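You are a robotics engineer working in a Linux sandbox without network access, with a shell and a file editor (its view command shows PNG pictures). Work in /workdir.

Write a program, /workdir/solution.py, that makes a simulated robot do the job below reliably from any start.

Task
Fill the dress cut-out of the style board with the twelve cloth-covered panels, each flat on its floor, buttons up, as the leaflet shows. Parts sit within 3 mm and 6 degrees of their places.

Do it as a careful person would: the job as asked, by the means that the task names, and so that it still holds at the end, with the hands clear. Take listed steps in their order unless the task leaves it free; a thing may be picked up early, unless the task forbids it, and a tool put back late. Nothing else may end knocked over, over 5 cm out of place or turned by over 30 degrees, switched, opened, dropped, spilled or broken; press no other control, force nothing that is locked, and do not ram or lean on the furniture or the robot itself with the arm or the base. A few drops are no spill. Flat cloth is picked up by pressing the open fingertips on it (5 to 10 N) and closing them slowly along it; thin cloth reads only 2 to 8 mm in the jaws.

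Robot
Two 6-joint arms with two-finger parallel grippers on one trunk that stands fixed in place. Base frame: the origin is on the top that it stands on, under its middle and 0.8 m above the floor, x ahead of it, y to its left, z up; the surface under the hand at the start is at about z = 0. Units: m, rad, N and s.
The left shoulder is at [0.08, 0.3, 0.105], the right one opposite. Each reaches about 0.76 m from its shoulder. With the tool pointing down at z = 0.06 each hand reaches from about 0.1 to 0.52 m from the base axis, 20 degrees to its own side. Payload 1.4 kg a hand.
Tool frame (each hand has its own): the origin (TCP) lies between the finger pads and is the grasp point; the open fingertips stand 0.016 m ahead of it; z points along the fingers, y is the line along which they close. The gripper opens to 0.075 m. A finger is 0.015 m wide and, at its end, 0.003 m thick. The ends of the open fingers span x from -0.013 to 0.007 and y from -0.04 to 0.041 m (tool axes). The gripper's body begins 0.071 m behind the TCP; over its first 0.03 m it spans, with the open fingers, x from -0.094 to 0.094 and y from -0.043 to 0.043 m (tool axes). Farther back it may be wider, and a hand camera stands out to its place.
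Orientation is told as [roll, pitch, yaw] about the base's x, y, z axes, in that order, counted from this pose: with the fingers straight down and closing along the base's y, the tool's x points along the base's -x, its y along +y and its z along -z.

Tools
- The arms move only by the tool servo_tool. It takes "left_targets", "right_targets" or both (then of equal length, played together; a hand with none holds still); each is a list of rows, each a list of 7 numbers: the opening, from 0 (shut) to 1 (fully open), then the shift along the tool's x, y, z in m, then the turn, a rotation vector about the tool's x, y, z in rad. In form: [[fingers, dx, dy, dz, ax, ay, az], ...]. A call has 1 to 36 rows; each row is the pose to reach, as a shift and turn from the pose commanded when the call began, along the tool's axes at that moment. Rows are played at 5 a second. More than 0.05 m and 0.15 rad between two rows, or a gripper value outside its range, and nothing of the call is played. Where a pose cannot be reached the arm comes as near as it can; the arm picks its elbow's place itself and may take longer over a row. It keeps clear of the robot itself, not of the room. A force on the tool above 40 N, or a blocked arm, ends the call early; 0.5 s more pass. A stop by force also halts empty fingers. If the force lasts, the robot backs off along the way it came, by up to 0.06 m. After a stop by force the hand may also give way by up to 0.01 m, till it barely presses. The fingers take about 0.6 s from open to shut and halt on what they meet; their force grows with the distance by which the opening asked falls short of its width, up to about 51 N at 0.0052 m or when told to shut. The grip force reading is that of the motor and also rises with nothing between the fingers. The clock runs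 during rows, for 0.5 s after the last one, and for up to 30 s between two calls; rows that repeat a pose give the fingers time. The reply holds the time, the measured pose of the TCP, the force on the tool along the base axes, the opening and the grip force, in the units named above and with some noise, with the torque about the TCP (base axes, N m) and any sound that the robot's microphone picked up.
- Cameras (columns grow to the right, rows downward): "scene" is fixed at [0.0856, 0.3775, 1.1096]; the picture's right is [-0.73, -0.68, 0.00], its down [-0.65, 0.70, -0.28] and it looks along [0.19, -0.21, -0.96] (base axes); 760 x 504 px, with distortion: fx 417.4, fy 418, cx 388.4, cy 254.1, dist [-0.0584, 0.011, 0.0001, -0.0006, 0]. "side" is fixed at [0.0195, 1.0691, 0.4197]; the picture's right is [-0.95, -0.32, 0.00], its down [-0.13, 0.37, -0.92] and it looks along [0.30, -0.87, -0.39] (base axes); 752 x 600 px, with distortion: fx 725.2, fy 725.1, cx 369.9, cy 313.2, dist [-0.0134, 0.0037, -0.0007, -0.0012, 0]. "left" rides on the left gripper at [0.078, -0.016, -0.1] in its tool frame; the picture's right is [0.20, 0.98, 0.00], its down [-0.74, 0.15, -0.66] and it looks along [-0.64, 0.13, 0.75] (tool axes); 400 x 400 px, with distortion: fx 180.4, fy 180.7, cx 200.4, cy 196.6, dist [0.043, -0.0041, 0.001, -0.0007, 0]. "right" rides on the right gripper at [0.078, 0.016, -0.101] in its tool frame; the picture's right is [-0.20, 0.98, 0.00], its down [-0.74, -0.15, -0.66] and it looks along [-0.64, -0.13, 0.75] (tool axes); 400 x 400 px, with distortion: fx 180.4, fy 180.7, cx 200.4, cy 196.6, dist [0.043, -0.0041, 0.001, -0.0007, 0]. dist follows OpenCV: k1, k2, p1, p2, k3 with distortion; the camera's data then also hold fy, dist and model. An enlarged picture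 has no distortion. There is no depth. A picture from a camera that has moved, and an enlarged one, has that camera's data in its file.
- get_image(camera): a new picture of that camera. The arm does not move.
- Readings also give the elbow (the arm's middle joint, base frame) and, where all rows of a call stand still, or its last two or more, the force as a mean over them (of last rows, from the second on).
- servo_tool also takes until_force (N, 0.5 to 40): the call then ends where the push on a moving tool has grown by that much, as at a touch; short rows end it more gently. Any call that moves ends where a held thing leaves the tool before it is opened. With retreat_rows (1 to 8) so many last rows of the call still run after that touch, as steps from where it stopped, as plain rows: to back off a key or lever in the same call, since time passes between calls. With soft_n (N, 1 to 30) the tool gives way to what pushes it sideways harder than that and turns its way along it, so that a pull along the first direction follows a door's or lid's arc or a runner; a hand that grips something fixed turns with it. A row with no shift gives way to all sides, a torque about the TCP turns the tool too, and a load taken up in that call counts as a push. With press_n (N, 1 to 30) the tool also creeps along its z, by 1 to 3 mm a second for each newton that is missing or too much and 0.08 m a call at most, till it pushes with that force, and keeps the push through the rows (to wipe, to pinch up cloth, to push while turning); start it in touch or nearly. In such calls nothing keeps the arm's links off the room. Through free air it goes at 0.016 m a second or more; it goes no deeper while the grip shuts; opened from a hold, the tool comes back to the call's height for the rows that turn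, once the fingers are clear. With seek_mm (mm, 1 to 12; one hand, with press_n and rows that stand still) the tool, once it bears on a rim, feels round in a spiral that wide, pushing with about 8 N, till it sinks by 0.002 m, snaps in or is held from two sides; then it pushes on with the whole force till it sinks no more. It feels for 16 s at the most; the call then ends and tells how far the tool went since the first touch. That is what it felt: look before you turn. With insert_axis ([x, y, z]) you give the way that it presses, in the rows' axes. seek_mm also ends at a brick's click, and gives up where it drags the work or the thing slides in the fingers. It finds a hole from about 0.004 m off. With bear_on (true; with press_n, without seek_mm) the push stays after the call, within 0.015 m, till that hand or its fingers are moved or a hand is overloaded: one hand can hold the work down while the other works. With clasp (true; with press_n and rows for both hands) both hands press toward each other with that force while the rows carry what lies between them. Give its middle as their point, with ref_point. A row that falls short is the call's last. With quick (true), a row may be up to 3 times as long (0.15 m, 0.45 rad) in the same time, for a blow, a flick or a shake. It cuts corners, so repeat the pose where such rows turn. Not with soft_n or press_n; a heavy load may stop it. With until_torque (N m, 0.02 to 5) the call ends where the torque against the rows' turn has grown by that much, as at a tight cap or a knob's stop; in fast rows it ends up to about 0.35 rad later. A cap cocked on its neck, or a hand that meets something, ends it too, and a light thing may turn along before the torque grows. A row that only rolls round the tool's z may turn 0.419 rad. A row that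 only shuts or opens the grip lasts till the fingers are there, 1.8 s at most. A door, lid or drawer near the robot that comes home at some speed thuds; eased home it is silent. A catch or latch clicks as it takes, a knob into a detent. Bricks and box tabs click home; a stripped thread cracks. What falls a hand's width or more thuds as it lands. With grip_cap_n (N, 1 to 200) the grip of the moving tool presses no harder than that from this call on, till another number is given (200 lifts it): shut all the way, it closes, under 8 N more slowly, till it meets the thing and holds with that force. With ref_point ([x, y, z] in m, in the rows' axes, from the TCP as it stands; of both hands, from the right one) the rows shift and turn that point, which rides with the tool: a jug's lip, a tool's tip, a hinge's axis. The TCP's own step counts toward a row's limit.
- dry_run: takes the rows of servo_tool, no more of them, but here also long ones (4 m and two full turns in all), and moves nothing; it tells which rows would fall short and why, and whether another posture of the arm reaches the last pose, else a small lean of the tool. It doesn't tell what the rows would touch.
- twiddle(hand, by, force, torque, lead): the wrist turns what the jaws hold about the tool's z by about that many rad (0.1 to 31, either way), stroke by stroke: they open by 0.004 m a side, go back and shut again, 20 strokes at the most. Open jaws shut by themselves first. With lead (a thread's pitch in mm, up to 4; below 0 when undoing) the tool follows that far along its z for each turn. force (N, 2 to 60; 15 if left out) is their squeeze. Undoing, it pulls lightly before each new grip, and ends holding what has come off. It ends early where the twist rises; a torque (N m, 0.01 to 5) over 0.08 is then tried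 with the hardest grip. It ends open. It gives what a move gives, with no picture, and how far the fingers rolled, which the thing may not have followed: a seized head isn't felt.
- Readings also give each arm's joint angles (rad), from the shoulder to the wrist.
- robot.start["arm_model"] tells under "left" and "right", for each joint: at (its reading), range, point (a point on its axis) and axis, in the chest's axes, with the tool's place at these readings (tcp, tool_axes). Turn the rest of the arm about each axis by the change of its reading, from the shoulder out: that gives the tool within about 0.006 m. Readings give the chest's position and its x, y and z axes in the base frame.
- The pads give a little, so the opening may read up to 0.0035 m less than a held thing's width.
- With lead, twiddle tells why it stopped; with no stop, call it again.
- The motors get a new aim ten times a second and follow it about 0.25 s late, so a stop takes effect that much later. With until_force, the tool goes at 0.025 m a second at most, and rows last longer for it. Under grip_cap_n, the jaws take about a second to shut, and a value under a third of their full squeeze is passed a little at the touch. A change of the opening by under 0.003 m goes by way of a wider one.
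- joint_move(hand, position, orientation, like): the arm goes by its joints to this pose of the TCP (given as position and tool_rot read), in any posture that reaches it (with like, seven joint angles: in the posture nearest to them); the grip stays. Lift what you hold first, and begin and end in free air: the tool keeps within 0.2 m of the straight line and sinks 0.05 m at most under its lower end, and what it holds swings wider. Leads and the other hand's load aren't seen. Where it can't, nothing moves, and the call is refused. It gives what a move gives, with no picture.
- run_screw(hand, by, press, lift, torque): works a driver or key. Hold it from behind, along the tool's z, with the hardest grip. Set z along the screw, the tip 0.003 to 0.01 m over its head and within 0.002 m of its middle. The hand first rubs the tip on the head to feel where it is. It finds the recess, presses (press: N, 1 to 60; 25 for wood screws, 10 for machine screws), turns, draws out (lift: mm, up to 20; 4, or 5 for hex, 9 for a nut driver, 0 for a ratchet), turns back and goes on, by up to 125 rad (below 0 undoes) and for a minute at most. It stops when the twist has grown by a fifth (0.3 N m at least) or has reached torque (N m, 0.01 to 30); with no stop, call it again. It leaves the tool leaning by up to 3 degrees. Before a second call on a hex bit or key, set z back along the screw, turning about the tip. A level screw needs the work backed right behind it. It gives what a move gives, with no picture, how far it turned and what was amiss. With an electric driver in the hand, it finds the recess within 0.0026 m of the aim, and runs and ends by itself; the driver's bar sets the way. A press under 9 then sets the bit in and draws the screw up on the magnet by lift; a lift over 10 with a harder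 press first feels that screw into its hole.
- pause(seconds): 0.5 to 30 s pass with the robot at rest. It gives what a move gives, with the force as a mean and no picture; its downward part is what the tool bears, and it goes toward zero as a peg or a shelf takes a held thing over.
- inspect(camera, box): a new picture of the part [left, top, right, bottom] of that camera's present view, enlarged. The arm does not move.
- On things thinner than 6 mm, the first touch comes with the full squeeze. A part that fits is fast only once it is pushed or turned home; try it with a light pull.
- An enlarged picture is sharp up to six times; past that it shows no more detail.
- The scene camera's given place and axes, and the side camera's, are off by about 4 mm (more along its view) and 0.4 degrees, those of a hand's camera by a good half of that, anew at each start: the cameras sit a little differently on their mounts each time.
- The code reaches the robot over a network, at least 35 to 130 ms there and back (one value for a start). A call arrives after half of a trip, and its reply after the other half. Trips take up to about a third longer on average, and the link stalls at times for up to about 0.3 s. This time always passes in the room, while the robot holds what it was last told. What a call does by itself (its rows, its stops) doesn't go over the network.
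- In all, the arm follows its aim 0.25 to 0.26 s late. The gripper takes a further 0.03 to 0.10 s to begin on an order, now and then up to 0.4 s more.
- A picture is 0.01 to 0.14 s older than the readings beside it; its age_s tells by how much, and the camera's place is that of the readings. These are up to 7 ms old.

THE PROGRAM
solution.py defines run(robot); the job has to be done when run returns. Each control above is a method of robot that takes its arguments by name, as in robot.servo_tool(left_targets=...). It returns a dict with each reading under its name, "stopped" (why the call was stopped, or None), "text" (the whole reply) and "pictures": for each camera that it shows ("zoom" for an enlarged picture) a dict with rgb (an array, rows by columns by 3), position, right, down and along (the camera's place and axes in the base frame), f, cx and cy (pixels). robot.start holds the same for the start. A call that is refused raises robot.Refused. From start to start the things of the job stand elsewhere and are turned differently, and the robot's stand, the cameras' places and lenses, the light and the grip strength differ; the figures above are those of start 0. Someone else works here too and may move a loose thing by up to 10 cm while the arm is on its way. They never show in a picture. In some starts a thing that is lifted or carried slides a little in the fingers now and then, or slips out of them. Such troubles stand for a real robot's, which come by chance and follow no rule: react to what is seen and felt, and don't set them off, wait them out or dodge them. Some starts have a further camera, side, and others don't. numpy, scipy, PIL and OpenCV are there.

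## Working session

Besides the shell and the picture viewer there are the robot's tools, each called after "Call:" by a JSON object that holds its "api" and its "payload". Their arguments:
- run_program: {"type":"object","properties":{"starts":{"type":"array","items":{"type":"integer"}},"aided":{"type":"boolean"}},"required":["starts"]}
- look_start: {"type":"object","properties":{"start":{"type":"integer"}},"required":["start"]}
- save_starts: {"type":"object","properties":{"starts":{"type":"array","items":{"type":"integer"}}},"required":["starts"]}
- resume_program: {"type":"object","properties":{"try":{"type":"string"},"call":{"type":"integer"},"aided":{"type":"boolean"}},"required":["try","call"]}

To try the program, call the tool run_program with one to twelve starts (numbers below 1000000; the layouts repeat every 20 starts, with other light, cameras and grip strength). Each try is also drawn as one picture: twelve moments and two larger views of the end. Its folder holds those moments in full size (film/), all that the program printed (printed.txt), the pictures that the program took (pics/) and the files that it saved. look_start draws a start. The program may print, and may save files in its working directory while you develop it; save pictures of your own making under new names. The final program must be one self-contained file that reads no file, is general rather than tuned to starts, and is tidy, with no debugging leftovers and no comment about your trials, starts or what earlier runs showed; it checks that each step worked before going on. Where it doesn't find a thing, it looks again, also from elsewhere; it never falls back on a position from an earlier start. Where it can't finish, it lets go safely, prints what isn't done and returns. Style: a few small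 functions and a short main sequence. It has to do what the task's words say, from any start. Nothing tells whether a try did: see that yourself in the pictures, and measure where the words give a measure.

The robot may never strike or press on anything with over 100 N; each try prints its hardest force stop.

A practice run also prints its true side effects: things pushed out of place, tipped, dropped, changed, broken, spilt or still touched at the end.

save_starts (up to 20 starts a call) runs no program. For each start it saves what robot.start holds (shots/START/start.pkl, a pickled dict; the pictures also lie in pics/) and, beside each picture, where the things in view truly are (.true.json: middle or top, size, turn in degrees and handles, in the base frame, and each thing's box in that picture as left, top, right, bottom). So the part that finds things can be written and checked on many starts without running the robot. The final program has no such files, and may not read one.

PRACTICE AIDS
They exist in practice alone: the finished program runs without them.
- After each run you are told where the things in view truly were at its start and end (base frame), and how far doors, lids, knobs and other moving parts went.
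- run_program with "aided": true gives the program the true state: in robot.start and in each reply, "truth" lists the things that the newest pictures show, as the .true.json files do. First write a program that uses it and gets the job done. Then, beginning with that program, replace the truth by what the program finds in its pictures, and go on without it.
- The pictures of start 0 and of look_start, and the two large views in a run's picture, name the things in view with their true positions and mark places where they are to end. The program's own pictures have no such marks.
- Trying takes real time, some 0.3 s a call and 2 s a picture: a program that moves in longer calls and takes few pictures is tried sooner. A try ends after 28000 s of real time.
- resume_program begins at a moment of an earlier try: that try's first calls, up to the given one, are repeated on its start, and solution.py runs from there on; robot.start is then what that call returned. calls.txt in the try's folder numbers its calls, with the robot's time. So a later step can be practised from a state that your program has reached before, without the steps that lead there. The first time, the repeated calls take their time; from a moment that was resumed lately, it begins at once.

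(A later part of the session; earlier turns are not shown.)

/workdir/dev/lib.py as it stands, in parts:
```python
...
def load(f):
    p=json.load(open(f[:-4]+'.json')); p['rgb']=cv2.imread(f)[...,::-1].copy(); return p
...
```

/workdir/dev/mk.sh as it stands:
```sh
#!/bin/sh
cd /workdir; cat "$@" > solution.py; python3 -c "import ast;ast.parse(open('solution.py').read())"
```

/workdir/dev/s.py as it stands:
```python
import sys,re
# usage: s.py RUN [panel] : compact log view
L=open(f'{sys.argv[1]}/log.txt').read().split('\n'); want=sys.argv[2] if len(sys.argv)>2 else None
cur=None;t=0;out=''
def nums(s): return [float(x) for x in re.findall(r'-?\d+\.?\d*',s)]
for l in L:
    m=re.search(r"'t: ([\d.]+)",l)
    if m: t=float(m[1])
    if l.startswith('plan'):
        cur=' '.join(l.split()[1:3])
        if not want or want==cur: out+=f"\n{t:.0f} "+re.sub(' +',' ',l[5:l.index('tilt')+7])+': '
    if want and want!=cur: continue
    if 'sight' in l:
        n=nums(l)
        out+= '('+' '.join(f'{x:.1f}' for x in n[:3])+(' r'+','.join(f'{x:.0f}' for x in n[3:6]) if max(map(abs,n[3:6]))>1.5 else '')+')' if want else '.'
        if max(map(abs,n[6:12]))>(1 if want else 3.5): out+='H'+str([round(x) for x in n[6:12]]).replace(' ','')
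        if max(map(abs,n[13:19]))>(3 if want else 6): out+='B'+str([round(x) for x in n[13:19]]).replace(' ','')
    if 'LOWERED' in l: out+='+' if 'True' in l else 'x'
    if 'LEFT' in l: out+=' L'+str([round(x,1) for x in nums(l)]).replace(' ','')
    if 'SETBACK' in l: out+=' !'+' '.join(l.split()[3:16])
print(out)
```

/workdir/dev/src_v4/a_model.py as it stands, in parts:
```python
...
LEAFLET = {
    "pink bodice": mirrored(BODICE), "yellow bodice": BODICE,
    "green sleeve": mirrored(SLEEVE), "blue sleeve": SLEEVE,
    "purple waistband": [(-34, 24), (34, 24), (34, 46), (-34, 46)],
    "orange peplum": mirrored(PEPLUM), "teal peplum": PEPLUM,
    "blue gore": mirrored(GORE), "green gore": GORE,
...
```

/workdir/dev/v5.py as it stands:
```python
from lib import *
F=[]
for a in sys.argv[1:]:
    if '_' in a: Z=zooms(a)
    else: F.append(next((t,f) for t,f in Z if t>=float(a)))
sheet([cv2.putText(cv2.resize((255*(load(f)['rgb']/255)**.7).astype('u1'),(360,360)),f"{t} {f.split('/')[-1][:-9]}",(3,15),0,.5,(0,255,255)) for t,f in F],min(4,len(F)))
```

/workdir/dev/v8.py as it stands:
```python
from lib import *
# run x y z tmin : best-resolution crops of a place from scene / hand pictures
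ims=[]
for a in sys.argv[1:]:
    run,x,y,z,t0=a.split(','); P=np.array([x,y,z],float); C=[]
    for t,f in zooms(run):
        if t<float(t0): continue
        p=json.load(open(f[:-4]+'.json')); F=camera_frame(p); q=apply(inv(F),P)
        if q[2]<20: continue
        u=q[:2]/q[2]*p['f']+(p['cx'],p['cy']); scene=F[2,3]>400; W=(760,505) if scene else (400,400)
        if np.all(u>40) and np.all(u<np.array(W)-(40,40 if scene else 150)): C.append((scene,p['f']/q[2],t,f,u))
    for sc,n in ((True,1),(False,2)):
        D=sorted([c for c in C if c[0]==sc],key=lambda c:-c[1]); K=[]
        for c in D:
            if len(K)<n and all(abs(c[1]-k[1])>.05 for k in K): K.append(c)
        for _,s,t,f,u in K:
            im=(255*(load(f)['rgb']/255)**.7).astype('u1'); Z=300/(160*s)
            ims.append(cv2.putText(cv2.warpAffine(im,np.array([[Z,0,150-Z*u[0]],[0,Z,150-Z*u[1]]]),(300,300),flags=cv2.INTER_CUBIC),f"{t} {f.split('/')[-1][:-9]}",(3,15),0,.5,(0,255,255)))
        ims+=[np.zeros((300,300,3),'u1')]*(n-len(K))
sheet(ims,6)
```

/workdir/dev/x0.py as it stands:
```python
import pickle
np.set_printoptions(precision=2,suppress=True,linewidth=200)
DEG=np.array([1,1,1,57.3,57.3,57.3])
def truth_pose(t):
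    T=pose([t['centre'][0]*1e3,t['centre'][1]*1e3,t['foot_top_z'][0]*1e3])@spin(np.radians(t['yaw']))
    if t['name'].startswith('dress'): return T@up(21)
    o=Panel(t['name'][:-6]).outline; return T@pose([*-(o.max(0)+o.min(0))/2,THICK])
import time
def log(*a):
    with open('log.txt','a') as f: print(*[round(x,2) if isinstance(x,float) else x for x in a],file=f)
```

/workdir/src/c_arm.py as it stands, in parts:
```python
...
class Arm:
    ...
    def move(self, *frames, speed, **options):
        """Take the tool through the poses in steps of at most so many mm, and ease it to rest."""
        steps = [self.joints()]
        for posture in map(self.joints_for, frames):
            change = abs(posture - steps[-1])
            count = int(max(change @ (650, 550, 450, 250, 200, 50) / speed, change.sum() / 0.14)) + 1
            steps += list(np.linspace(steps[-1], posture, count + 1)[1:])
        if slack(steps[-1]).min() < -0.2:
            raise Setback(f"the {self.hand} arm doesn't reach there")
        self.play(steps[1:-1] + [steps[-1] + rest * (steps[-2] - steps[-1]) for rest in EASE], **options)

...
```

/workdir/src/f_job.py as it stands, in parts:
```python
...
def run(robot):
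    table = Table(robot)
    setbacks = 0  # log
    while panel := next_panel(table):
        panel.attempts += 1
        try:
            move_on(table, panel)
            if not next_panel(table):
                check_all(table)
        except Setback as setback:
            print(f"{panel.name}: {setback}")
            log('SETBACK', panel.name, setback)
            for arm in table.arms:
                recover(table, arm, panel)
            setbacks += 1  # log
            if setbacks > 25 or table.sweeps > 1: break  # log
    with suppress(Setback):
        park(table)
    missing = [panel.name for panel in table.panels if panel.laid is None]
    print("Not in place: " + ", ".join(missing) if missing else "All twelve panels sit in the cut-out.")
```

```bash
cd /workdir; grep "stopped in row 10" runs/025_start17/log.txt | head -1 | cut -c150-; grep -n " 310.8\| 307.8" runs/025_start17/calls.txt | cut -c1-400; python3 -c "
import pickle
s=pickle.load(open('shots/17/start.pkl','rb')); m=s['arm_model']['left']; print(m['at'],m['range'])"; grep -h "q \[ *[-0-9.]* *[-0-9.]* *0\.\(4\|5[0-4]\|3\)" runs/01[67]*/log.txt runs/02*/log.txt | grep -v "dq \[ *[-0-9.]* *[-0-9.]* *0\.\(4\|5[0-4]\|3\)" | cut -c1-170 | head -24
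```

```text
(the readings are from after the stop); the commanded pose is now the measured one'] [-12.7  -2.4  -8. ] dq [  0.98 -72.71 116.77  30.28   8.42   0.93] q [ 0.25  1.18  0.37  0.83 -0.07 -0.07]
131:131 307.8 s servo_tool
133:133 310.8 s servo_tool
[0.00436, 0.42865, 0.0, 1.36502, 1.33919, 1.56032, 0.01152] [[-2.58309, 3.01942], [-1.53589, 2.05949], [0.0, 0.0], [0.03491, 3.05433], [-1.53589, 1.53589], [0.03491, 3.10669], [-2.05949, 2.05949]]
      call 19 [] ['t: 104.8'] [ 0.8  0.3 -0.1] dq [ 6.06  4.88 -6.27  2.68 -1.13 -6.73] q [-0.42  0.04  1.81  1.12 -0.   -0.  ]
      call 14 [] ['t: 108.6'] [-5.6  1.5 -3.3] dq [  0.67   6.33 -12.26  10.74  -8.37  -2.99] q [-0.45  0.2   1.62  1.2   0.14  0.77]
      call 28 [] ['t: 136.5'] [ 7.  -2.8  1.6] dq [ 8.5   0.96 -1.33  3.24  3.26  2.  ] q [-0.16  0.32  1.52  1.13  0.12  0.59]
      call 8 [] ['t: 138.8'] [0.3 0.6 2.7] dq [-5.98  0.29 -2.29 -0.94  3.36  2.58] q [-0.17  0.36  1.57  1.04  0.12  0.57]
      call 10 [] ['t: 145.3'] [ 2.2 -0.6  0.4] dq [ 1.56  3.55  1.38 -4.11 -0.68 -1.36] q [-0.18  0.38  1.65  0.95  0.12  0.57]
      call 16 ['press_n', 'insert_axis'] ['t: 149.2'] [ 3.8 -1.3  6.3] dq [  1.63   0.9   31.4  -36.71   0.59   0.12] q [-0.18  0.38  1.65  0.95  0.12  0.57]
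      call 11 [] ['t: 153.2'] [ 2.3 -1.2 -2.1] dq [-2.16 -3.47  6.51 -5.95 -1.13 -0.38] q [-0.17  0.34  1.52  1.11  0.12  0.58]
      call 36 [] ['t: 178.0'] [-8.2  3.3 -3.9] dq [-1.82  4.72 -2.38  2.36  2.63  4.87] q [-0.28  0.52  1.25  1.33 -0.1  -0.55]
      call 17 [] ['t: 185.5'] [-5.6  0.6 -2.8] dq [ 4.09  1.78  4.18 -8.   -3.71  1.37] q [-0.28  0.53  1.42  1.14 -0.1  -0.54]
      call 11 [] ['t: 188.4'] [ 6.9 -1.6  0.9] dq [-3.22 -2.54  2.64  1.73 -6.24 -0.69] q [-0.27  0.53  1.42  1.14 -0.1  -0.54]
      call 9 [] ['t: 191.0'] [ 1.  -1.1  1.6] dq [ 4.31  2.9  -6.64  3.13  3.25  1.4 ] q [-0.28  0.53  1.42  1.14 -0.1  -0.54]
      call 16 ['press_n', 'insert_axis'] ['t: 195.0'] [-2.2 -0.4  3.1] dq [  0.74   3.11  39.52 -44.84  -0.19  -0.16] q [-0.27  0.53  1.41  1.14 -0.1  -0.54]
      call 11 [] ['t: 199.2'] [-3.2 -0.1 -2.9] dq [-3.08  1.12 -4.78  5.03  2.13 -1.12] q [-0.28  0.51  1.27  1.3  -0.1  -0.55]
      call 28 [] ['t: 215.8'] [-1.7 -0.7  1. ] dq [ 1.34  5.41  0.62 -3.95  2.68 -3.26] q [ 0.1   0.4   1.44  1.   -0.03  0.09]
      call 10 [] ['t: 218.6'] [ 0.9 -0.2  3.6] dq [-5.89 -1.79 -0.52  6.5   7.6  -1.19] q [ 0.1   0.44  1.59  0.81 -0.03  0.07]
      call 2 [] ['t: 222.3'] [2.6 0.8 4.8] dq [ 0.08  0.24 -0.33 -3.1  -1.17  1.93] q [ 0.11  0.45  1.63  0.76 -0.03  0.07]
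      call 11 [] ['t: 225.1'] [-0.7  0.9 -4.1] dq [-6.2  -2.42  9.28 -4.01 -0.64 -0.45] q [ 0.1   0.39  1.5   0.95 -0.03  0.07]
      call 28 [] ['t: 283.4'] [-8.8 -0.8 -3.7] dq [ 6.15 -1.72  2.38 -0.31  0.82  1.72] q [-0.04  0.48  1.31  1.28 -0.02  0.03]
      call 7 [] ['t: 285.6'] [-0.4  0.4  2.7] dq [-2.81  0.09  2.22 -2.19  5.18 -1.35] q [-0.04  0.52  1.34  1.21 -0.03  0.03]
      call 17 [] ['t: 289.9'] [3.1 0.1 2.4] dq [ 0.57  0.81  2.1  -0.71  2.41  0.  ] q [-0.06  0.52  1.44  1.11 -0.03  0.02]
      call 11 [] ['t: 298.0'] [-0.3  0.1 -2.8] dq [-0.22  2.01  5.84 -0.85 -2.05 -0.22] q [-0.06  0.49  1.3   1.28 -0.03  0.01]
      call 8 [] ['t: 323.1'] [-2.4  2.4 -1.3] dq [  0.5    4.77  -7.73   3.07   1.53 -17.64] q [-0.25  0.51  1.32  1.36  0.12 -1.75]
      call 8 [] ['t: 325.5'] [-0.1  0.   2.3] dq [-1.94 -2.81  5.63 -8.67  0.38 -4.84] q [-0.27  0.51  1.39  1.27  0.12 -1.77]
      call 17 [] ['t: 329.6'] [ 1.4 -0.9  2.6] dq [ 5.39 -2.84  7.   -6.77 -0.52  0.71] q [-0.26  0.52  1.48  1.17  0.12 -1.75]
```

```bash
cd /workdir; sed -i 's/if slack(steps\[-1\]).min() < -0.2:/if slack(steps[-1]).min() < -0.13:/' src/c_arm.py; python3 - <<'E'
import glob,re,numpy as np
from collections import defaultdict
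A=defaultdict(list); Lf=defaultdict(list); M=[]
for f in sorted(glob.glob('runs/01[67]*/log.txt')+glob.glob('runs/02*/log.txt')):
    w=(0,'')
    for l in open(f):
        m=re.match(r' ?(CHECK|LEFT) (\w+ \w+) \[(.*?)\]',l)
        if m:
            v=np.array(m[3].split(),float); (A if m[1]=='CHECK' else Lf)[m[2]].append(v)
            if m[1]=='CHECK': w=max(w,(round(float(np.hypot(*v[:2])),1),m[2]))
        elif l.startswith('CHECK'): print(f,l.strip())
    M.append(w)
print(sorted(M)[-12:])
for n in A:
    a,b=np.array(A[n]),np.array(Lf[n]); print(f'{n:18}',len(a),'end',a[:,:3].mean(0).round(1),a[:,:3].std(0).round(1),np.hypot(*a[:,:2].T).max().round(1),' laid',b[:,:2].mean(0).round(1),b[:,:2].std(0).round(1),np.sort(np.hypot(*b[:,:2].T))[-3:].round(1))
E
```

```text
[(1.6, 'green gore'), (1.6, 'green sleeve'), (1.6, 'purple waistband'), (1.6, 'red gore'), (1.6, 'red gore'), (1.7, 'blue gore'), (1.7, 'green gore'), (1.7, 'red gore'), (1.9, 'red gore'), (1.9, 'teal peplum'), (2.1, 'blue sleeve'), (2.2, 'blue sleeve')]
pink bodice        43 end [0.  0.4 0. ] [0.4 0.4 0. ] 1.2  laid [0.2 0.1] [0.5 0.4] [1.1 1.2 1.3]
yellow bodice      42 end [-0.5  0.2 -0. ] [0.4 0.4 0. ] 1.5  laid [-0.4 -0.1] [0.5 0.6] [1.3 1.5 2.2]
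green sleeve       42 end [ 0.2  0.3 -0. ] [0.6 0.5 0. ] 1.6  laid [0.1 0.2] [0.6 0.5] [1.2 1.3 2. ]
blue sleeve        42 end [-0.3  0.5  0. ] [0.6 0.4 0. ] 2.2  laid [-0.3  0.3] [0.6 0.5] [1.6 1.6 1.8]
purple waistband   40 end [ 0.   0.5 -0. ] [0.4 0.6 0. ] 1.6  laid [0.  0.2] [0.5 0.7] [1.3 1.5 1.5]
orange peplum      32 end [-0.3  0.1 -0. ] [0.6 0.4 0. ] 1.5  laid [ 0.3 -0.1] [1.  0.8] [2.9 3.5 3.7]
teal peplum        33 end [-0.1  0.4 -0. ] [0.7 0.5 0. ] 1.9  laid [-0.1  0.2] [0.7 0.7] [1.8 1.9 2.1]
blue gore          32 end [-0.2  0.2 -0. ] [0.4 0.7 0. ] 1.7  laid [ 0.4 -0.1] [0.8 0.8] [2.3 2.7 3. ]
green gore         32 end [ 0.4  0.5 -0. ] [0.5 0.5 0. ] 1.7  laid [0.1 0.4] [0.7 0.6] [1.5 1.9 2.3]
red gore           32 end [ 0.2  0.4 -0. ] [0.8 0.5 0. ] 1.9  laid [0.2 0.3] [0.7 0.7] [1.5 2.  2.1]
yellow flounce     32 end [0. 0. 0.] [0.6 0.5 0. ] 1.4  laid [ 0.4 -0. ] [0.8 0.5] [1.6 1.6 1.6]
pink flounce       32 end [-0.1  0.2  0. ] [0.5 0.6 0. ] 1.4  laid [ 0.1 -0.2] [0.5 0.5] [1.1 1.2 1.3]
```

```bash
cd /workdir; cat > dev/x8.py <<'E'
_run=run
def run(robot):
    b=[t for t in robot.start['truth'] if t['name'].startswith('dress')][0] if isinstance(robot.start['truth'],list) else [t for t in robot.start['truth']['things'] if t['name'].startswith('dress')][0]
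    for n in (('green sleeve','purple waistband','red gore') if b['centre'][0]>.36 else ('pink bodice','teal peplum','blue gore')): LEAFLET[n]=LEAFLET.pop(n)
    _run(robot)
E
sed -i 's/if setbacks > 25 or table.sweeps > 1: break/if setbacks > 12 or table.sweeps > 3: break/' src/f_job.py; dev/mk.sh src/*.py dev/x0.py dev/x8.py; grep -n "truth" dev/x[1-6].py | head -3
```

```text
dev/x1.py:4:def truth_pose(t):
dev/x1.py:9:    T={t['name']:t for t in robot.start['truth']}
dev/x1.py:10:    B=truth_pose(T['dress style board']); a=Arm(robot,'left'); a.opening=16
```

Call:
{"api": "run_program", "payload": {"starts": [17,9,4,16], "aided": true}}

```text
start 17: the program ran to its end; ended at 829 s after 361 calls; force stops 0; side effects: none; picture: runs/026_start17/film.png
truly, at the start (base frame, m): dress style board middle [0.382, 0.16, 0.011], turned -90.0 degrees; pink bodice panel middle [0.496, -0.241, 0.015], turned -100.0 degrees; yellow bodice panel middle [0.281, 0.409, 0.024], turned 48.0 degrees; green sleeve panel middle [0.379, -0.125, 0.024], turned -55.0 degrees; blue sleeve panel middle [0.684, 0.463, 0.015], turned 48.0 degrees; purple waistband panel middle [0.39, 0.357, 0.024], turned -10.0 degrees; orange peplum panel middle [0.501, -0.1, 0.024], turned -76.0 degrees; teal peplum panel middle [0.291, 0.561, 0.015], turned -8.0 degrees; blue gore panel middle [0.28, -0.132, 0.024], turned -100.0 degrees; red gore panel middle [0.389, -0.026, 0.024], turned -106.0 degrees; green gore panel middle [0.489, 0.356, 0.024], turned -85.0 degrees; yellow flounce panel middle [0.474, 0.448, 0.024], turned -5.0 degrees; pink flounce panel middle [0.278, -0.044, 0.024], turned 174.0 degrees; yellow tailor chalk middle [0.376, -0.362, 0.004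], turned -70.0 degrees; first panel board middle [0.382, 0.407, 0.007], turned -90.0 degrees; pattern weight middle [0.38, -0.48, 0.02], turned -90.0 degrees
truly, at the end (base frame, m): dress style board middle [0.382, 0.16, 0.011], turned -90.0 degrees; pink bodice panel middle [0.474, 0.185, 0.029], turned -90.0 degrees; yellow bodice panel middle [0.474, 0.134, 0.029], turned -90.0 degrees; green sleeve panel middle [0.482, 0.236, 0.029], turned -90.0 degrees; blue sleeve panel middle [0.483, 0.085, 0.029], turned -90.0 degrees; purple waistband panel middle [0.417, 0.16, 0.029], turned -90.0 degrees; orange peplum panel middle [0.383, 0.193, 0.029], turned -90.0 degrees; teal peplum panel middle [0.384, 0.127, 0.029], turned -90.0 degrees; blue gore panel middle [0.328, 0.198, 0.029], turned -90.0 degrees; red gore panel middle [0.328, 0.16, 0.029], turned -90.0 degrees; green gore panel middle [0.329, 0.123, 0.029], turned -90.0 degrees; yellow flounce panel middle [0.269, 0.207, 0.029], turned -90.0 degrees; pink flounce panel middle [0.268, 0.112, 0.029], turned -90.0 degrees; green tape measure middle [0.256, -0.41, 0.002], its own corners [[0.217, -0.347, 0.0], [0.271, -0.318, 0.0], [0.253, -0.323, 0.0], [0.199, -0.353, 0.0]], 97% lying open; yellow tailor chalk middle [0.376, -0.362, 0.004], turned -70.0 degrees; pattern weight middle [0.38, -0.48, 0.02], turned -90.0 degrees
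green sleeve: the green sleeve hasn't stayed at its place
All twelve panels sit in the cut-out.

start 9: the program ran to its end; ended at 782 s after 350 calls; force stops 0; side effects: none; picture: runs/026_start9/film.png
truly, at the start (base frame, m): dress style board middle [0.382, 0.21, 0.011], turned -90.0 degrees; pink bodice panel middle [0.558, -0.219, 0.015], turned -61.0 degrees; yellow bodice panel middle [0.333, 0.599, 0.015], turned -57.0 degrees; green sleeve panel middle [0.381, -0.07, 0.024], turned -110.0 degrees; blue sleeve panel middle [0.383, 0.497, 0.024], turned -115.0 degrees; purple waistband panel middle [0.668, 0.553, 0.015], turned -79.0 degrees; orange peplum panel middle [0.424, -0.186, 0.015], turned -82.0 degrees; teal peplum panel middle [0.264, 0.417, 0.024], turned 146.0 degrees; blue gore panel middle [0.27, -0.081, 0.024], turned -100.0 degrees; red gore panel middle [0.474, 0.016, 0.024], turned 136.0 degrees; green gore panel middle [0.489, 0.406, 0.024], turned -85.0 degrees; yellow flounce panel middle [0.474, 0.498, 0.024], turned -5.0 degrees; pink flounce panel middle [0.269, 0.007, 0.024], turned 174.0 degrees; yellow tailor chalk middle [0.376, -0.312, 0.004], turned -70.0 degrees; pattern weight middle [0.38, -0.43, 0.02], turned -90.0 degrees; first panel board middle [0.382, 0.457, 0.007], turned -90.0 degrees
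truly, at the end (base frame, m): dress style board middle [0.382, 0.21, 0.011], turned -90.0 degrees; pink bodice panel middle [0.473, 0.235, 0.029], turned -90.0 degrees; yellow bodice panel middle [0.474, 0.184, 0.029], turned -90.0 degrees; green sleeve panel middle [0.484, 0.284, 0.029], turned -90.0 degrees; blue sleeve panel middle [0.483, 0.135, 0.029], turned -90.0 degrees; purple waistband panel middle [0.416, 0.209, 0.029], turned -90.0 degrees; orange peplum panel middle [0.383, 0.244, 0.029], turned -89.0 degrees; teal peplum panel middle [0.383, 0.176, 0.029], turned -90.0 degrees; blue gore panel middle [0.327, 0.248, 0.029], turned -90.0 degrees; red gore panel middle [0.328, 0.21, 0.029], turned -90.0 degrees; green gore panel middle [0.328, 0.172, 0.029], turned -90.0 degrees; yellow flounce panel middle [0.268, 0.257, 0.029], turned -90.0 degrees; pink flounce panel middle [0.268, 0.162, 0.029], turned -90.0 degrees; pattern weight middle [0.38, -0.43, 0.02], turned -90.0 degrees; green tape measure middle [0.256, -0.36, 0.002], its own corners [[0.217, -0.297, 0.0], [0.271, -0.268, 0.0], [0.253, -0.273, 0.0], [0.199, -0.303, 0.0]], 97% lying open; yellow tailor chalk middle [0.376, -0.312, 0.004], turned -70.0 degrees
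pink bodice: it doesn't show between the fingers
pink bodice: it needs another grasp where it lies now
All twelve panels sit in the cut-out.

start 4: the program ran to its end; ended at 1879 s after 984 calls; force stops 0; side effects: none; picture: runs/026_start4/film.png
truly, at the start (base frame, m): dress style board middle [0.332, 0.11, 0.011], turned -90.0 degrees; pink bodice panel middle [0.426, -0.092, 0.024], turned -84.0 degrees; yellow bodice panel middle [0.24, 0.31, 0.024], turned -98.0 degrees; green sleeve panel middle [0.288, -0.191, 0.024], turned -27.0 degrees; blue sleeve panel middle [0.333, 0.397, 0.024], turned -115.0 degrees; purple waistband panel middle [0.34, 0.307, 0.024], turned -10.0 degrees; orange peplum panel middle [0.43, -0.178, 0.024], turned -10.0 degrees; teal peplum panel middle [0.246, 0.422, 0.024], turned 3.0 degrees; blue gore panel middle [0.5, -0.287, 0.015], turned -155.0 degrees; red gore panel middle [0.325, -0.09, 0.024], turned -78.0 degrees; green gore panel middle [0.455, 0.325, 0.024], turned -90.0 degrees; yellow flounce panel middle [0.424, 0.398, 0.024], turned -5.0 degrees; pink flounce panel middle [0.228, -0.094, 0.024], turned 174.0 degrees; first panel board middle [0.332, 0.357, 0.007], turned -90.0 degrees; yellow tailor chalk middle [0.326, -0.412, 0.004], turned -70.0 degrees; second panel board middle [0.332, -0.137, 0.007], turned -90.0 degrees
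truly, at the end (base frame, m): dress style board middle [0.332, 0.121, 0.011], turned -89.0 degrees; pink bodice panel middle [0.423, 0.148, 0.029], turned -90.0 degrees; yellow bodice panel middle [0.424, 0.095, 0.029], turned -89.0 degrees; green sleeve panel middle [0.432, 0.197, 0.029], turned -89.0 degrees; blue sleeve panel middle [0.434, 0.046, 0.029], turned -89.0 degrees; purple waistband panel middle [0.369, 0.213, 0.036], turned 67.0 degrees; orange peplum panel middle [0.331, 0.154, 0.029], turned -90.0 degrees; teal peplum panel middle [0.333, 0.086, 0.029], turned -89.0 degrees; blue gore panel middle [0.277, 0.157, 0.029], turned -89.0 degrees; red gore panel middle [0.276, 0.118, 0.029], turned -89.0 degrees; green gore panel middle [0.278, 0.081, 0.029], turned -89.0 degrees; yellow flounce panel middle [0.217, 0.166, 0.029], turned -89.0 degrees; pink flounce panel middle [0.219, 0.07, 0.029], turned -89.0 degrees; yellow tailor chalk middle [0.326, -0.412, 0.004], turned -70.0 degrees; green tape measure middle [0.206, -0.46, 0.002], its own corners [[0.167, -0.397, 0.0], [0.221, -0.368, 0.0], [0.203, -0.373, 0.0], [0.149, -0.403, 0.0]], 97% lying open; pattern weight middle [0.33, -0.53, 0.02], turned -90.0 degrees
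teal peplum: it doesn't go in
blue gore: the purple waistband hasn't stayed at its place
purple waistband: it isn't where it was
purple waistband: it isn't where it was
purple waistband: it isn't where it was
purple waistband: it isn't where it was
Not in place: purple waistband

start 16: the program ran to its end; ended at 1946 s after 1015 calls; force stops 0; side effects: none; picture: runs/026_start16/film.png
truly, at the start (base frame, m): dress style board middle [0.332, 0.21, 0.011], turned -90.0 degrees; pink bodice panel middle [0.439, -0.04, 0.024], turned 101.0 degrees; yellow bodice panel middle [0.24, 0.41, 0.024], turned -98.0 degrees; green sleeve panel middle [0.245, -0.082, 0.024], turned -47.0 degrees; blue sleeve panel middle [0.137, 0.439, 0.015], turned -174.0 degrees; purple waistband panel middle [0.34, 0.407, 0.024], turned -10.0 degrees; orange peplum panel middle [0.361, -0.214, 0.015], turned 109.0 degrees; teal peplum panel middle [0.212, 0.602, 0.015], turned -151.0 degrees; blue gore panel middle [0.13, -0.039, 0.015], turned 4.0 degrees; red gore panel middle [0.325, 0.01, 0.024], turned -78.0 degrees; green gore panel middle [0.312, 0.598, 0.015], turned 76.0 degrees; yellow flounce panel middle [0.45, 0.42, 0.024], turned 74.0 degrees; pink flounce panel middle [0.228, 0.006, 0.024], turned 174.0 degrees; yellow tailor chalk middle [0.326, -0.312, 0.004], turned -70.0 degrees; pattern weight middle [0.33, -0.43, 0.02], turned -90.0 degrees; first panel board middle [0.332, 0.457, 0.007], turned -90.0 degrees
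truly, at the end (base frame, m): dress style board middle [0.331, 0.221, 0.011], turned -89.0 degrees; pink bodice panel middle [0.421, 0.248, 0.029], turned -89.0 degrees; yellow bodice panel middle [0.423, 0.196, 0.029], turned -89.0 degrees; green sleeve panel middle [0.431, 0.297, 0.029], turned -89.0 degrees; blue sleeve panel middle [0.433, 0.148, 0.029], turned -89.0 degrees; purple waistband panel middle [0.371, 0.31, 0.036], turned 86.0 degrees; orange peplum panel middle [0.333, 0.253, 0.029], turned -90.0 degrees; teal peplum panel middle [0.333, 0.187, 0.029], turned -90.0 degrees; blue gore panel middle [0.274, 0.258, 0.029], turned -89.0 degrees; red gore panel middle [0.275, 0.218, 0.029], turned -89.0 degrees; green gore panel middle [0.277, 0.181, 0.029], turned -89.0 degrees; yellow flounce panel middle [0.215, 0.264, 0.029], turned -89.0 degrees; pink flounce panel middle [0.218, 0.169, 0.029], turned -89.0 degrees; pattern weight middle [0.33, -0.43, 0.02], turned -90.0 degrees; yellow tailor chalk middle [0.326, -0.312, 0.004], turned -70.0 degrees; pattern weight middle [0.35, -0.515, 0.02], turned -90.0 degrees
teal peplum: it doesn't go in
blue gore: the purple waistband hasn't stayed at its place
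purple waistband: it needs another grasp where it lies now
purple waistband: it needs another grasp where it lies now
purple waistband: it isn't where it was
purple waistband: it isn't where it was
purple waistband: it needs another grasp where it lies now
Not in place: purple waistband
```

```bash
cd /workdir; python3 dev/s.py runs/026_start4 "teal peplum" | tail -13 | cut -c1-420; python3 dev/s.py runs/026_start16 | tail -13 | cut -c1-200;  python3 dev/s.py runs/026_start17 "green sleeve" | tail -5 | cut -c1-300; grep "CHECK\|LEFT purple" runs/026_start4/log.txt runs/026_start16/log.txt | cut -c1-120
```

```text
680 teal peplum left seat tilt 8 : (-0.9 -1.6 54.8)(46.3 5.4 33.4)(29.9 5.2 12.5 r1,-6,-1)B[-10,0,0,0,0,1](19.9 4.3 43.4 r1,-3,-1)(29.1 5.3 26.9 r-0,4,-0)(25.7 1.6 35.2 r-1,4,0)B[3,1,0,0,0,0](42.2 8.6 33.2)(29.7 5.1 12.5 r1,-6,-1)B[-10,0,0,0,0,1](19.6 3.1 43.4 r1,-2,-1)(29.5 4.2 26.5 r-1,4,0)(26.7 1.2 33.4 r-1,4,0)B[3,1,0,0,0,0](43.0 9.1 36.9)(29.8 5.3 11.8 r1,-6,-1)B[-10,1,0,0,0,1] !it doesn't go in
802 teal peplum left seat tilt 8 : (-7.8 -1.2 56.9)B[6,-1,0,0,0,0](46.0 6.5 33.8)(0.8 -0.3 9.3)(0.7 -0.5 0.2)+ L[0.7,-0.5,-0.0,-0.1,0.0,-0.2]
771 yellow flounce left seat tilt 8 : .....+ L[1.9,0.7,0.2,0.0,0.2,-0.1]
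818 pink flounce left seat tilt 0 : ....+ L[-0.1,-0.9,0.1,0.0,0.0,0.0]
858 pink bodice right [ 95. -55.] tilt 16: .
905 pink bodice left seat tilt 0 : ....+ L[-0.3,-0.2,0.2,0.0,-0.1,-0.1]
959 teal peplum left seat tilt 0 : ...B[-14,-1,0,0,1,1]......... !it doesn't go in
1068 teal peplum left seat tilt 0 : ....+ L[0.5,-0.1,0.1,0.1,-0.0,-0.6]
1117 blue gore left seat tilt -8: ...H[0,0,0,0,1,-4]B[7,0,0,0,0,0]......+ L[-0.6,-1.4,-0.1,0.0,-0.1,0.1]
1193 purple waistband left seat tilt 8 :  L[0.1,-1.1,-0.2,-0.0,0.0,-3.0] !the purple waistband hasn't stayed at its place
1421 purple waistband left seat tilt 16:  !it needs another grasp where it lies now
1444 purple waistband left seat tilt 0 :  !it needs another grasp where it lies now
1463 purple waistband left [ 95. -55.] tilt 22:  !it isn't where it was
1681 purple waistband left seat tilt 16:  !it isn't where it was
1913 purple waistband left seat tilt 16:  !it needs another grasp where it lies now

638 green sleeve left seat tilt 22: (-7.7 -3.9 53.3)(-5.8 5.5 36.4)(1.1 -0.9 7.5)(0.7 0.1 9.7)(0.9 1.0 0.4)+ L[3.6,-3.5,-0.7,0.0,0.2,0.2] !the green sleeve hasn't stayed at its place
703 green sleeve left seat tilt 8 : (-0.9 -4.8 55.5)(-5.1 5.2 39.8)(-3.9 2.5 7.4)(-0.5 -0.3 9.2)(0.0 -0.9 0.5)+ L[-0.1,-0.7,-0.0,-0.1,-0.1,0.1]
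runs/026_start4/log.txt: LEFT purple waistband [ 0.22 -0.8   0.1  -0.08 -0.12 -0.26]
runs/026_start4/log.txt:CHECK yellow bodice [ 0.77 -0.15 -0.05 -0.06  0.03 -0.25]
runs/026_start4/log.txt:CHECK green sleeve [ 0.72  0.33 -0.   -0.01 -0.   -0.36]
runs/026_start4/log.txt:CHECK blue sleeve [ 0.8  -0.33 -0.01 -0.01  0.01  0.  ]
runs/026_start4/log.txt:CHECK purple waistband False
runs/026_start4/log.txt: LEFT purple waistband [-0.54 -1.52 -0.2   0.01  0.02 -0.55]
runs/026_start16/log.txt: LEFT purple waistband [ 0.78 -1.23 -0.22 -0.09  0.01  0.66]
runs/026_start16/log.txt:CHECK yellow bodice [ 0.64 -0.08 -0.    0.   -0.01  0.03]
runs/026_start16/log.txt:CHECK green sleeve [ 1.92  0.07 -0.   -0.   -0.02 -0.09]
runs/026_start16/log.txt:CHECK blue sleeve [ 0.3  -0.79 -0.01  0.    0.    0.09]
runs/026_start16/log.txt:CHECK purple waistband False
runs/026_start16/log.txt: LEFT purple waistband [ 0.12 -1.07 -0.17 -0.    0.01 -3.02]
```

```bash
cd /workdir; python3 dev/v8.py 026_start4,369,213,36,1000 026_start16,371,310,36,1200; cp pics/a.png pics/b.png; python3 dev/v5.py 026_start4 704 710 716 722 728 734 750 770; python3 -c "
import cv2,numpy as np
a,b=cv2.imread('pics/a.png'),cv2.imread('pics/b.png'); cv2.imwrite('pics/a.png',np.vstack([a,cv2.resize(b,(1440,240))]))"
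```

```text
(no output)
```

View /workdir/pics/a.png

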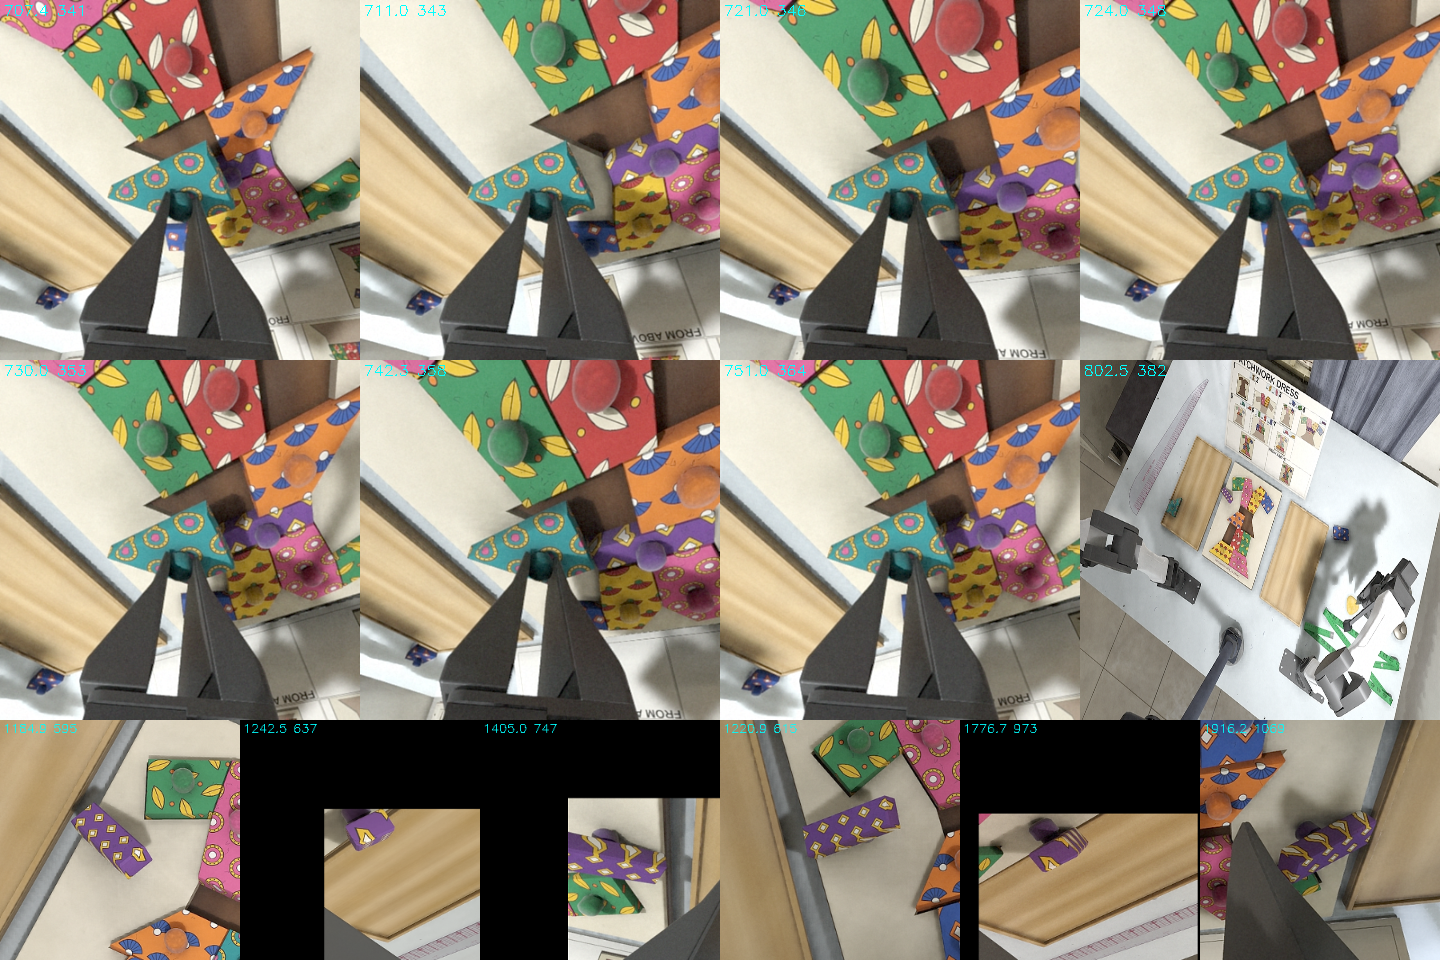

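```bash
cd /workdir; n=$(grep -n "plan green sleeve" runs/026_start17/log.txt | head -1 | cut -d: -f1); sed -n "$n,+110p" runs/026_start17/log.txt | grep -v "mark\|rim" | sed '/SETBACK/q' | cut -c1-200; python3 dev/v5.py 026_start17 648 672 679 684
```

```text
plan green sleeve left seat tilt 22 4.09 [-0.97  0.86  0.92  0.9  -0.09 -0.2 ] [-0.11  0.49  1.48  0.98  0.35  1.24]
      call 31 [] ['t: 645.8'] [-5.4  9.  -2.7] dq [ -1.6    3.28 -13.03  11.93   5.12  -6.13] q [-0.98  0.86  0.72  1.11 -0.09 -0.2 ]
   find green sleeve 0.9
 spot 0.38 0.93 0.06 0.93
 seen [ 3.25 -0.67  8.18  0.   -0.06  0.61] 27.68
      call 11 [] ['t: 648.7'] [  8.6 -12.2   1.8] dq [  5.33   9.45 -10.27   2.48   7.6    1.1 ] q [-0.97  0.89  0.77  1.02 -0.09 -0.21]
 near [-0.04  2.46  0.92 -0.16 -0.22 -0.03] 0.97
      call 12 [] ['t: 651.7'] [ 5.6 -9.3  2.3] dq [-0.21 -6.09  3.23 -3.45 -2.48  3.99] q [-0.97  0.88  0.86  0.94 -0.09 -0.2 ]
 at [-1.3   0.38 -1.93 -0.07 -0.38  0.21]
      call 2 [] ['t: 652.9'] [-2.2  4.6 -0.1] dq [ -1.6   -6.86  19.41 -12.03  -2.68  -1.47] q [-0.97  0.87  0.87  0.94 -0.09 -0.2 ]
 grip 13.6 51.1
      call 13 [] ['t: 656.0'] [-6.2 11.4 -4.8] dq [ -4.05   2.46 -10.88   2.12  -2.85  -1.99] q [-0.97  0.89  0.61  1.17 -0.09 -0.2 ]
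      call 36 [] ['t: 664.0'] [ 9.  -1.4  3.1] dq [  1.52   1.32  -4.87  11.68 -19.08  -6.18] q [-0.16  0.5   1.25  1.18  0.32  1.15]
      call 7 [] ['t: 665.9'] [ 9.9 -1.4  2.4] dq [ 0.24 -3.94  7.71 -5.98  2.93 -0.67] q [-0.09  0.47  1.3   1.19  0.35  1.26]
  sight [-7.73 -3.94 53.28 -0.2  -0.19  0.36] held [-0.5  0.2  0.  -0.  -0.3 -0. ] 13.6 board [ 0.4  2.  -0.6 -0.   0.  -0.2] 0.92
      call 7 [] ['t: 668.2'] [0.5 0.4 1.9] dq [-3.35 -0.53 -3.38 -2.18  2.89  4.97] q [-0.1   0.49  1.34  1.12  0.35  1.26]
  sight [-5.84  5.5  36.37  0.4  -0.3  -0.32] held [-0.  -0.   0.1 -0.  -0.  -0.1] 13.6 board [ 1.2 -0.9 -1.3 -0.   0.1 -0.3] 0.86
      call 18 [] ['t: 672.9'] [1.  1.7 0.1] dq [-0.6   4.3  -0.08  1.83  5.89 -5.61] q [-0.12  0.49  1.45  1.    0.35  1.24]
  sight [ 1.09 -0.93  7.45 -0.44 -0.15  0.15] held [-0.   0.   0.   0.1  0.   0.1] 13.6 board [ 0.5 -0.1 -0.6 -0.   0.   0.1] 0.85
      call 10 [] ['t: 675.6'] [4.9 0.  0.7] dq [ 2.69  1.6  -2.5   2.14  1.28  2.17] q [-0.12  0.49  1.45  1.01  0.35  1.24]
  sight [ 0.71  0.11  9.65 -0.01 -0.09 -0.19] held [ 0.  -0.   0.  -0.  -0.  -0.1] 13.6 board [-1.4  0.4 -0.7 -0.1  0.1  0.1] 0.86
      call 16 ['press_n', 'insert_axis'] ['t: 679.6'] [-3.6 -0.2  4.5] dq [  1.85   3.12  35.41 -43.88   0.74   1.52] q [-0.11  0.49  1.45  1.01  0.35  1.24]
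  sight [ 0.89  1.01  0.38  0.38 -0.24 -0.26] held [ 0.1  0.  -0.1  0.   0.  -0. ] 13.6 board [-0.5  0.1 -1.3 -0.1  0.1  0.1] 0.87
 LOWERED green sleeve True
      call 2 [] ['t: 681.0'] [-3.7  0.3  1.7] dq [-0.13  2.64 -0.5  -2.11 -2.89  2.92] q [-0.11  0.49  1.48  0.96  0.35  1.25]
      call 11 [] ['t: 683.7'] [ 0.3 -1.2 -3.6] dq [ 0.39  0.32  2.   -3.35 -0.05 -2.88] q [-0.09  0.47  1.3   1.17  0.35  1.27]
 LEFT green sleeve [ 3.64 -3.54 -0.73  0.01  0.18  0.21]
SETBACK green sleeve the green sleeve hasn't stayed at its place
```

View /workdir/pics/a.png

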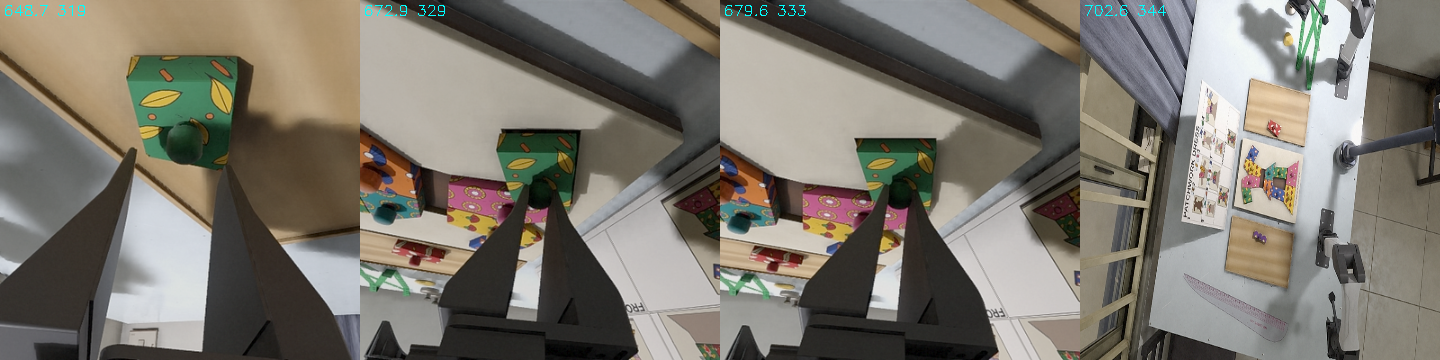

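```bash
cd /workdir; grep -B14 "LEFT green sleeve \[ 3.64" runs/026_start17/log.txt | cut -c1-150; grep -A1 "loose green sleeve" runs/026_start17/log.txt | cut -c1-150;  python3 dev/v5.py 026_start17 679 683 703 709; python3 -c "
import cv2
a=cv2.imread('pics/a.png'); cv2.imwrite('pics/a.png',cv2.resize(a[:,:720],None,fx=2,fy=2,interpolation=cv2.INTER_CUBIC))"
```

```text
     mark orange peplum 0.87 0.82 [ 0.01 -0.05 -0.01  0.01 -0.   -0.06] 0.01
     mark yellow bodice 0.63 0.48 [ 0.06 -0.22 -0.03  0.    0.04 -0.04] 0.1
     mark teal peplum 0.68 0.49 [-0.01 -0.1   0.01 -0.02  0.    0.  ] 0.02
  sight [ 0.89  1.01  0.38  0.38 -0.24 -0.26] held [ 0.1  0.  -0.1  0.   0.  -0. ] 13.6 board [-0.5  0.1 -1.3 -0.1  0.1  0.1] 0.87
 LOWERED green sleeve True
      call 2 [] ['t: 681.0'] [-3.7  0.3  1.7] dq [-0.13  2.64 -0.5  -2.11 -2.89  2.92] q [-0.11  0.49  1.48  0.96  0.35  1.25]
      call 11 [] ['t: 683.7'] [ 0.3 -1.2 -3.6] dq [ 0.39  0.32  2.   -3.35 -0.05 -2.88] q [-0.09  0.47  1.3   1.17  0.35  1.27]
     rim 0.81 [-2.32  5.75  0.75  0.06 -0.2   0.15]
     mark pink bodice 0.83 0.73 [ 1.14 -4.93  0.18 -0.06  0.1  -0.17] 36.41
     mark orange peplum 0.92 0.88 [ 0.82 -3.47  0.52 -0.06  0.14  0.3 ] 21.52
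     mark yellow bodice 0.63 0.5 [ 0.18 -3.76  0.03 -0.22  0.1   0.02] 18.96
     mark teal peplum 0.82 0.73 [ 0.06 -2.92  0.49 -0.09  0.07  0.1 ] 12.36
     mark green gore 0.79 0.7 [-0.25 -0.99  0.24 -0.04  0.01 -0.02] 1.4
     mark blue sleeve 0.32 0.0 [-0.1  -0.74 -0.07 -0.06  0.02 -0.04] 0.72
 LEFT green sleeve [ 3.64 -3.54 -0.73  0.01  0.18  0.21]
loose green sleeve 1 [ 372.4  -128.23   21.6     0.01   -0.2   -54.59] 0.2
   find purple waistband 0.98
--
loose green sleeve 1 [474.33 231.2   27.47  -0.25  -0.27 -90.15] 0.33
plan green sleeve left seat tilt 8 0.65 [-0.17  0.59  1.31  1.03 -0.02 -0.01] [-0.17  0.6   1.32  1.01 -0.02 -0.02]
```

View /workdir/pics/a.png

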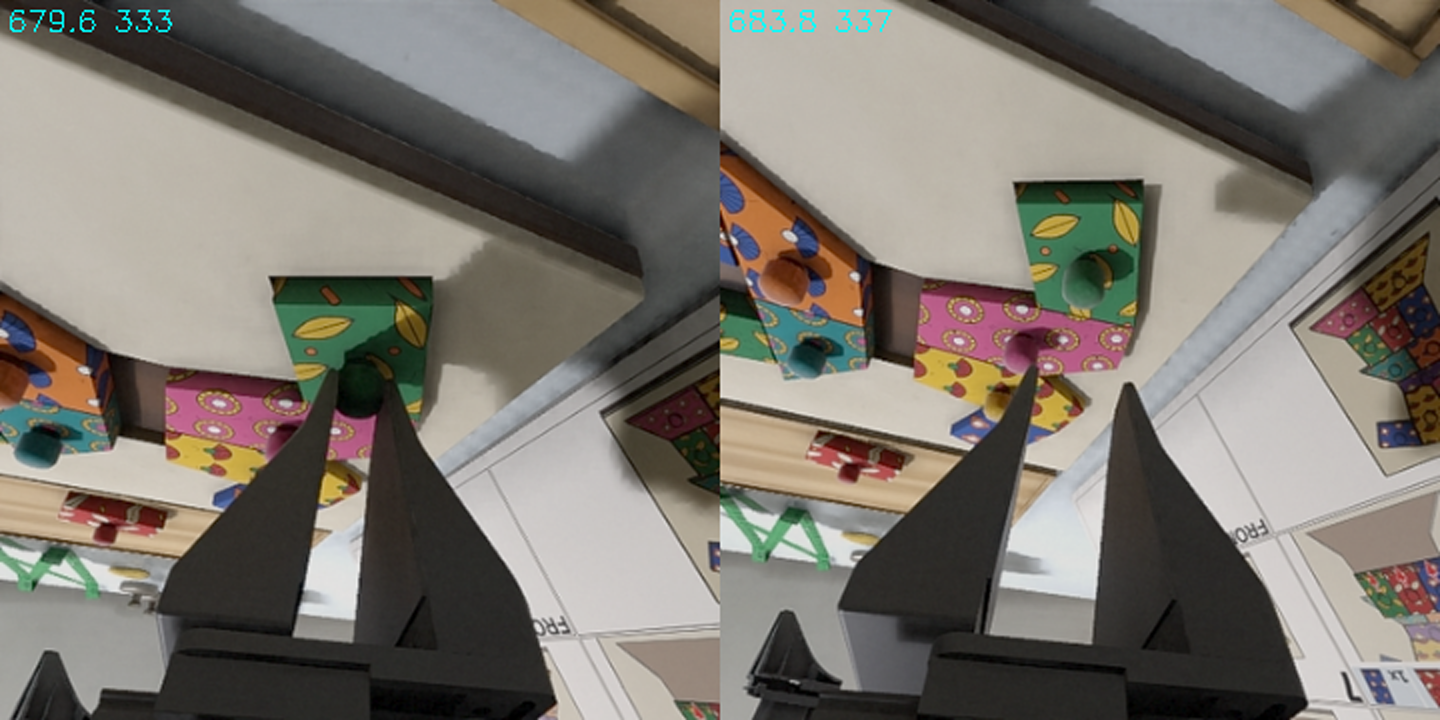

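```bash
cd /workdir; python3 - <<'E'
import glob,re,numpy as np
N=0
for f in sorted(glob.glob('runs/01[67]*/log.txt')+glob.glob('runs/02*/log.txt')):
    t=0; rim=None; ms=[]
    def flush():
        if ms and max(m for _,m in ms)>7: print(f[5:-8],t,rim[9:50],[(n,round(m)) for n,m in ms][:5])
    for l in open(f):
        m=re.search(r"'t: ([\d.]+)",l)
        if m: flush(); ms=[]; t=m[1]
        if l.startswith('     rim'): flush(); ms=[]; rim=l.rstrip(); N+=1
        m=re.match(r' +mark (\w+ \w+) ([-\d.]+) .*\] ([\d.]+)',l)
        if m and float(m[2])>=.8: ms.append((m[1],float(m[3])))
print(N)
E
```

```text
016_start120 511.0 0.89 [-0.8  -0.02 -0.08  0.02 -0.15  0.05 [('orange peplum', 13), ('purple waistband', 0)]
017_start157 555.3 0.93 [-1.93  0.46 -0.39  0.08  0.05  0.3  [('orange peplum', 13), ('purple waistband', 0), ('green sleeve', 0)]
020_start159 468.4 0.95 [ 3.58  3.61 -0.52  0.01 -0.03 -0.28 [('orange peplum', 0), ('purple waistband', 11), ('pink bodice', 0), ('yellow bodice', 0), ('blue sleeve', 2)]
026_start16 1154.9 0.38 [1.92 1.08 0.8  0.06 0.07 1.07] [('yellow flounce', 2), ('red gore', 3), ('orange peplum', 9), ('pink flounce', 2), ('green gore', 0)]
026_start17 683.7 0.81 [-2.32  5.75  0.75  0.06 -0.2   0.15 [('pink bodice', 36), ('orange peplum', 22), ('teal peplum', 12)]
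2955
```

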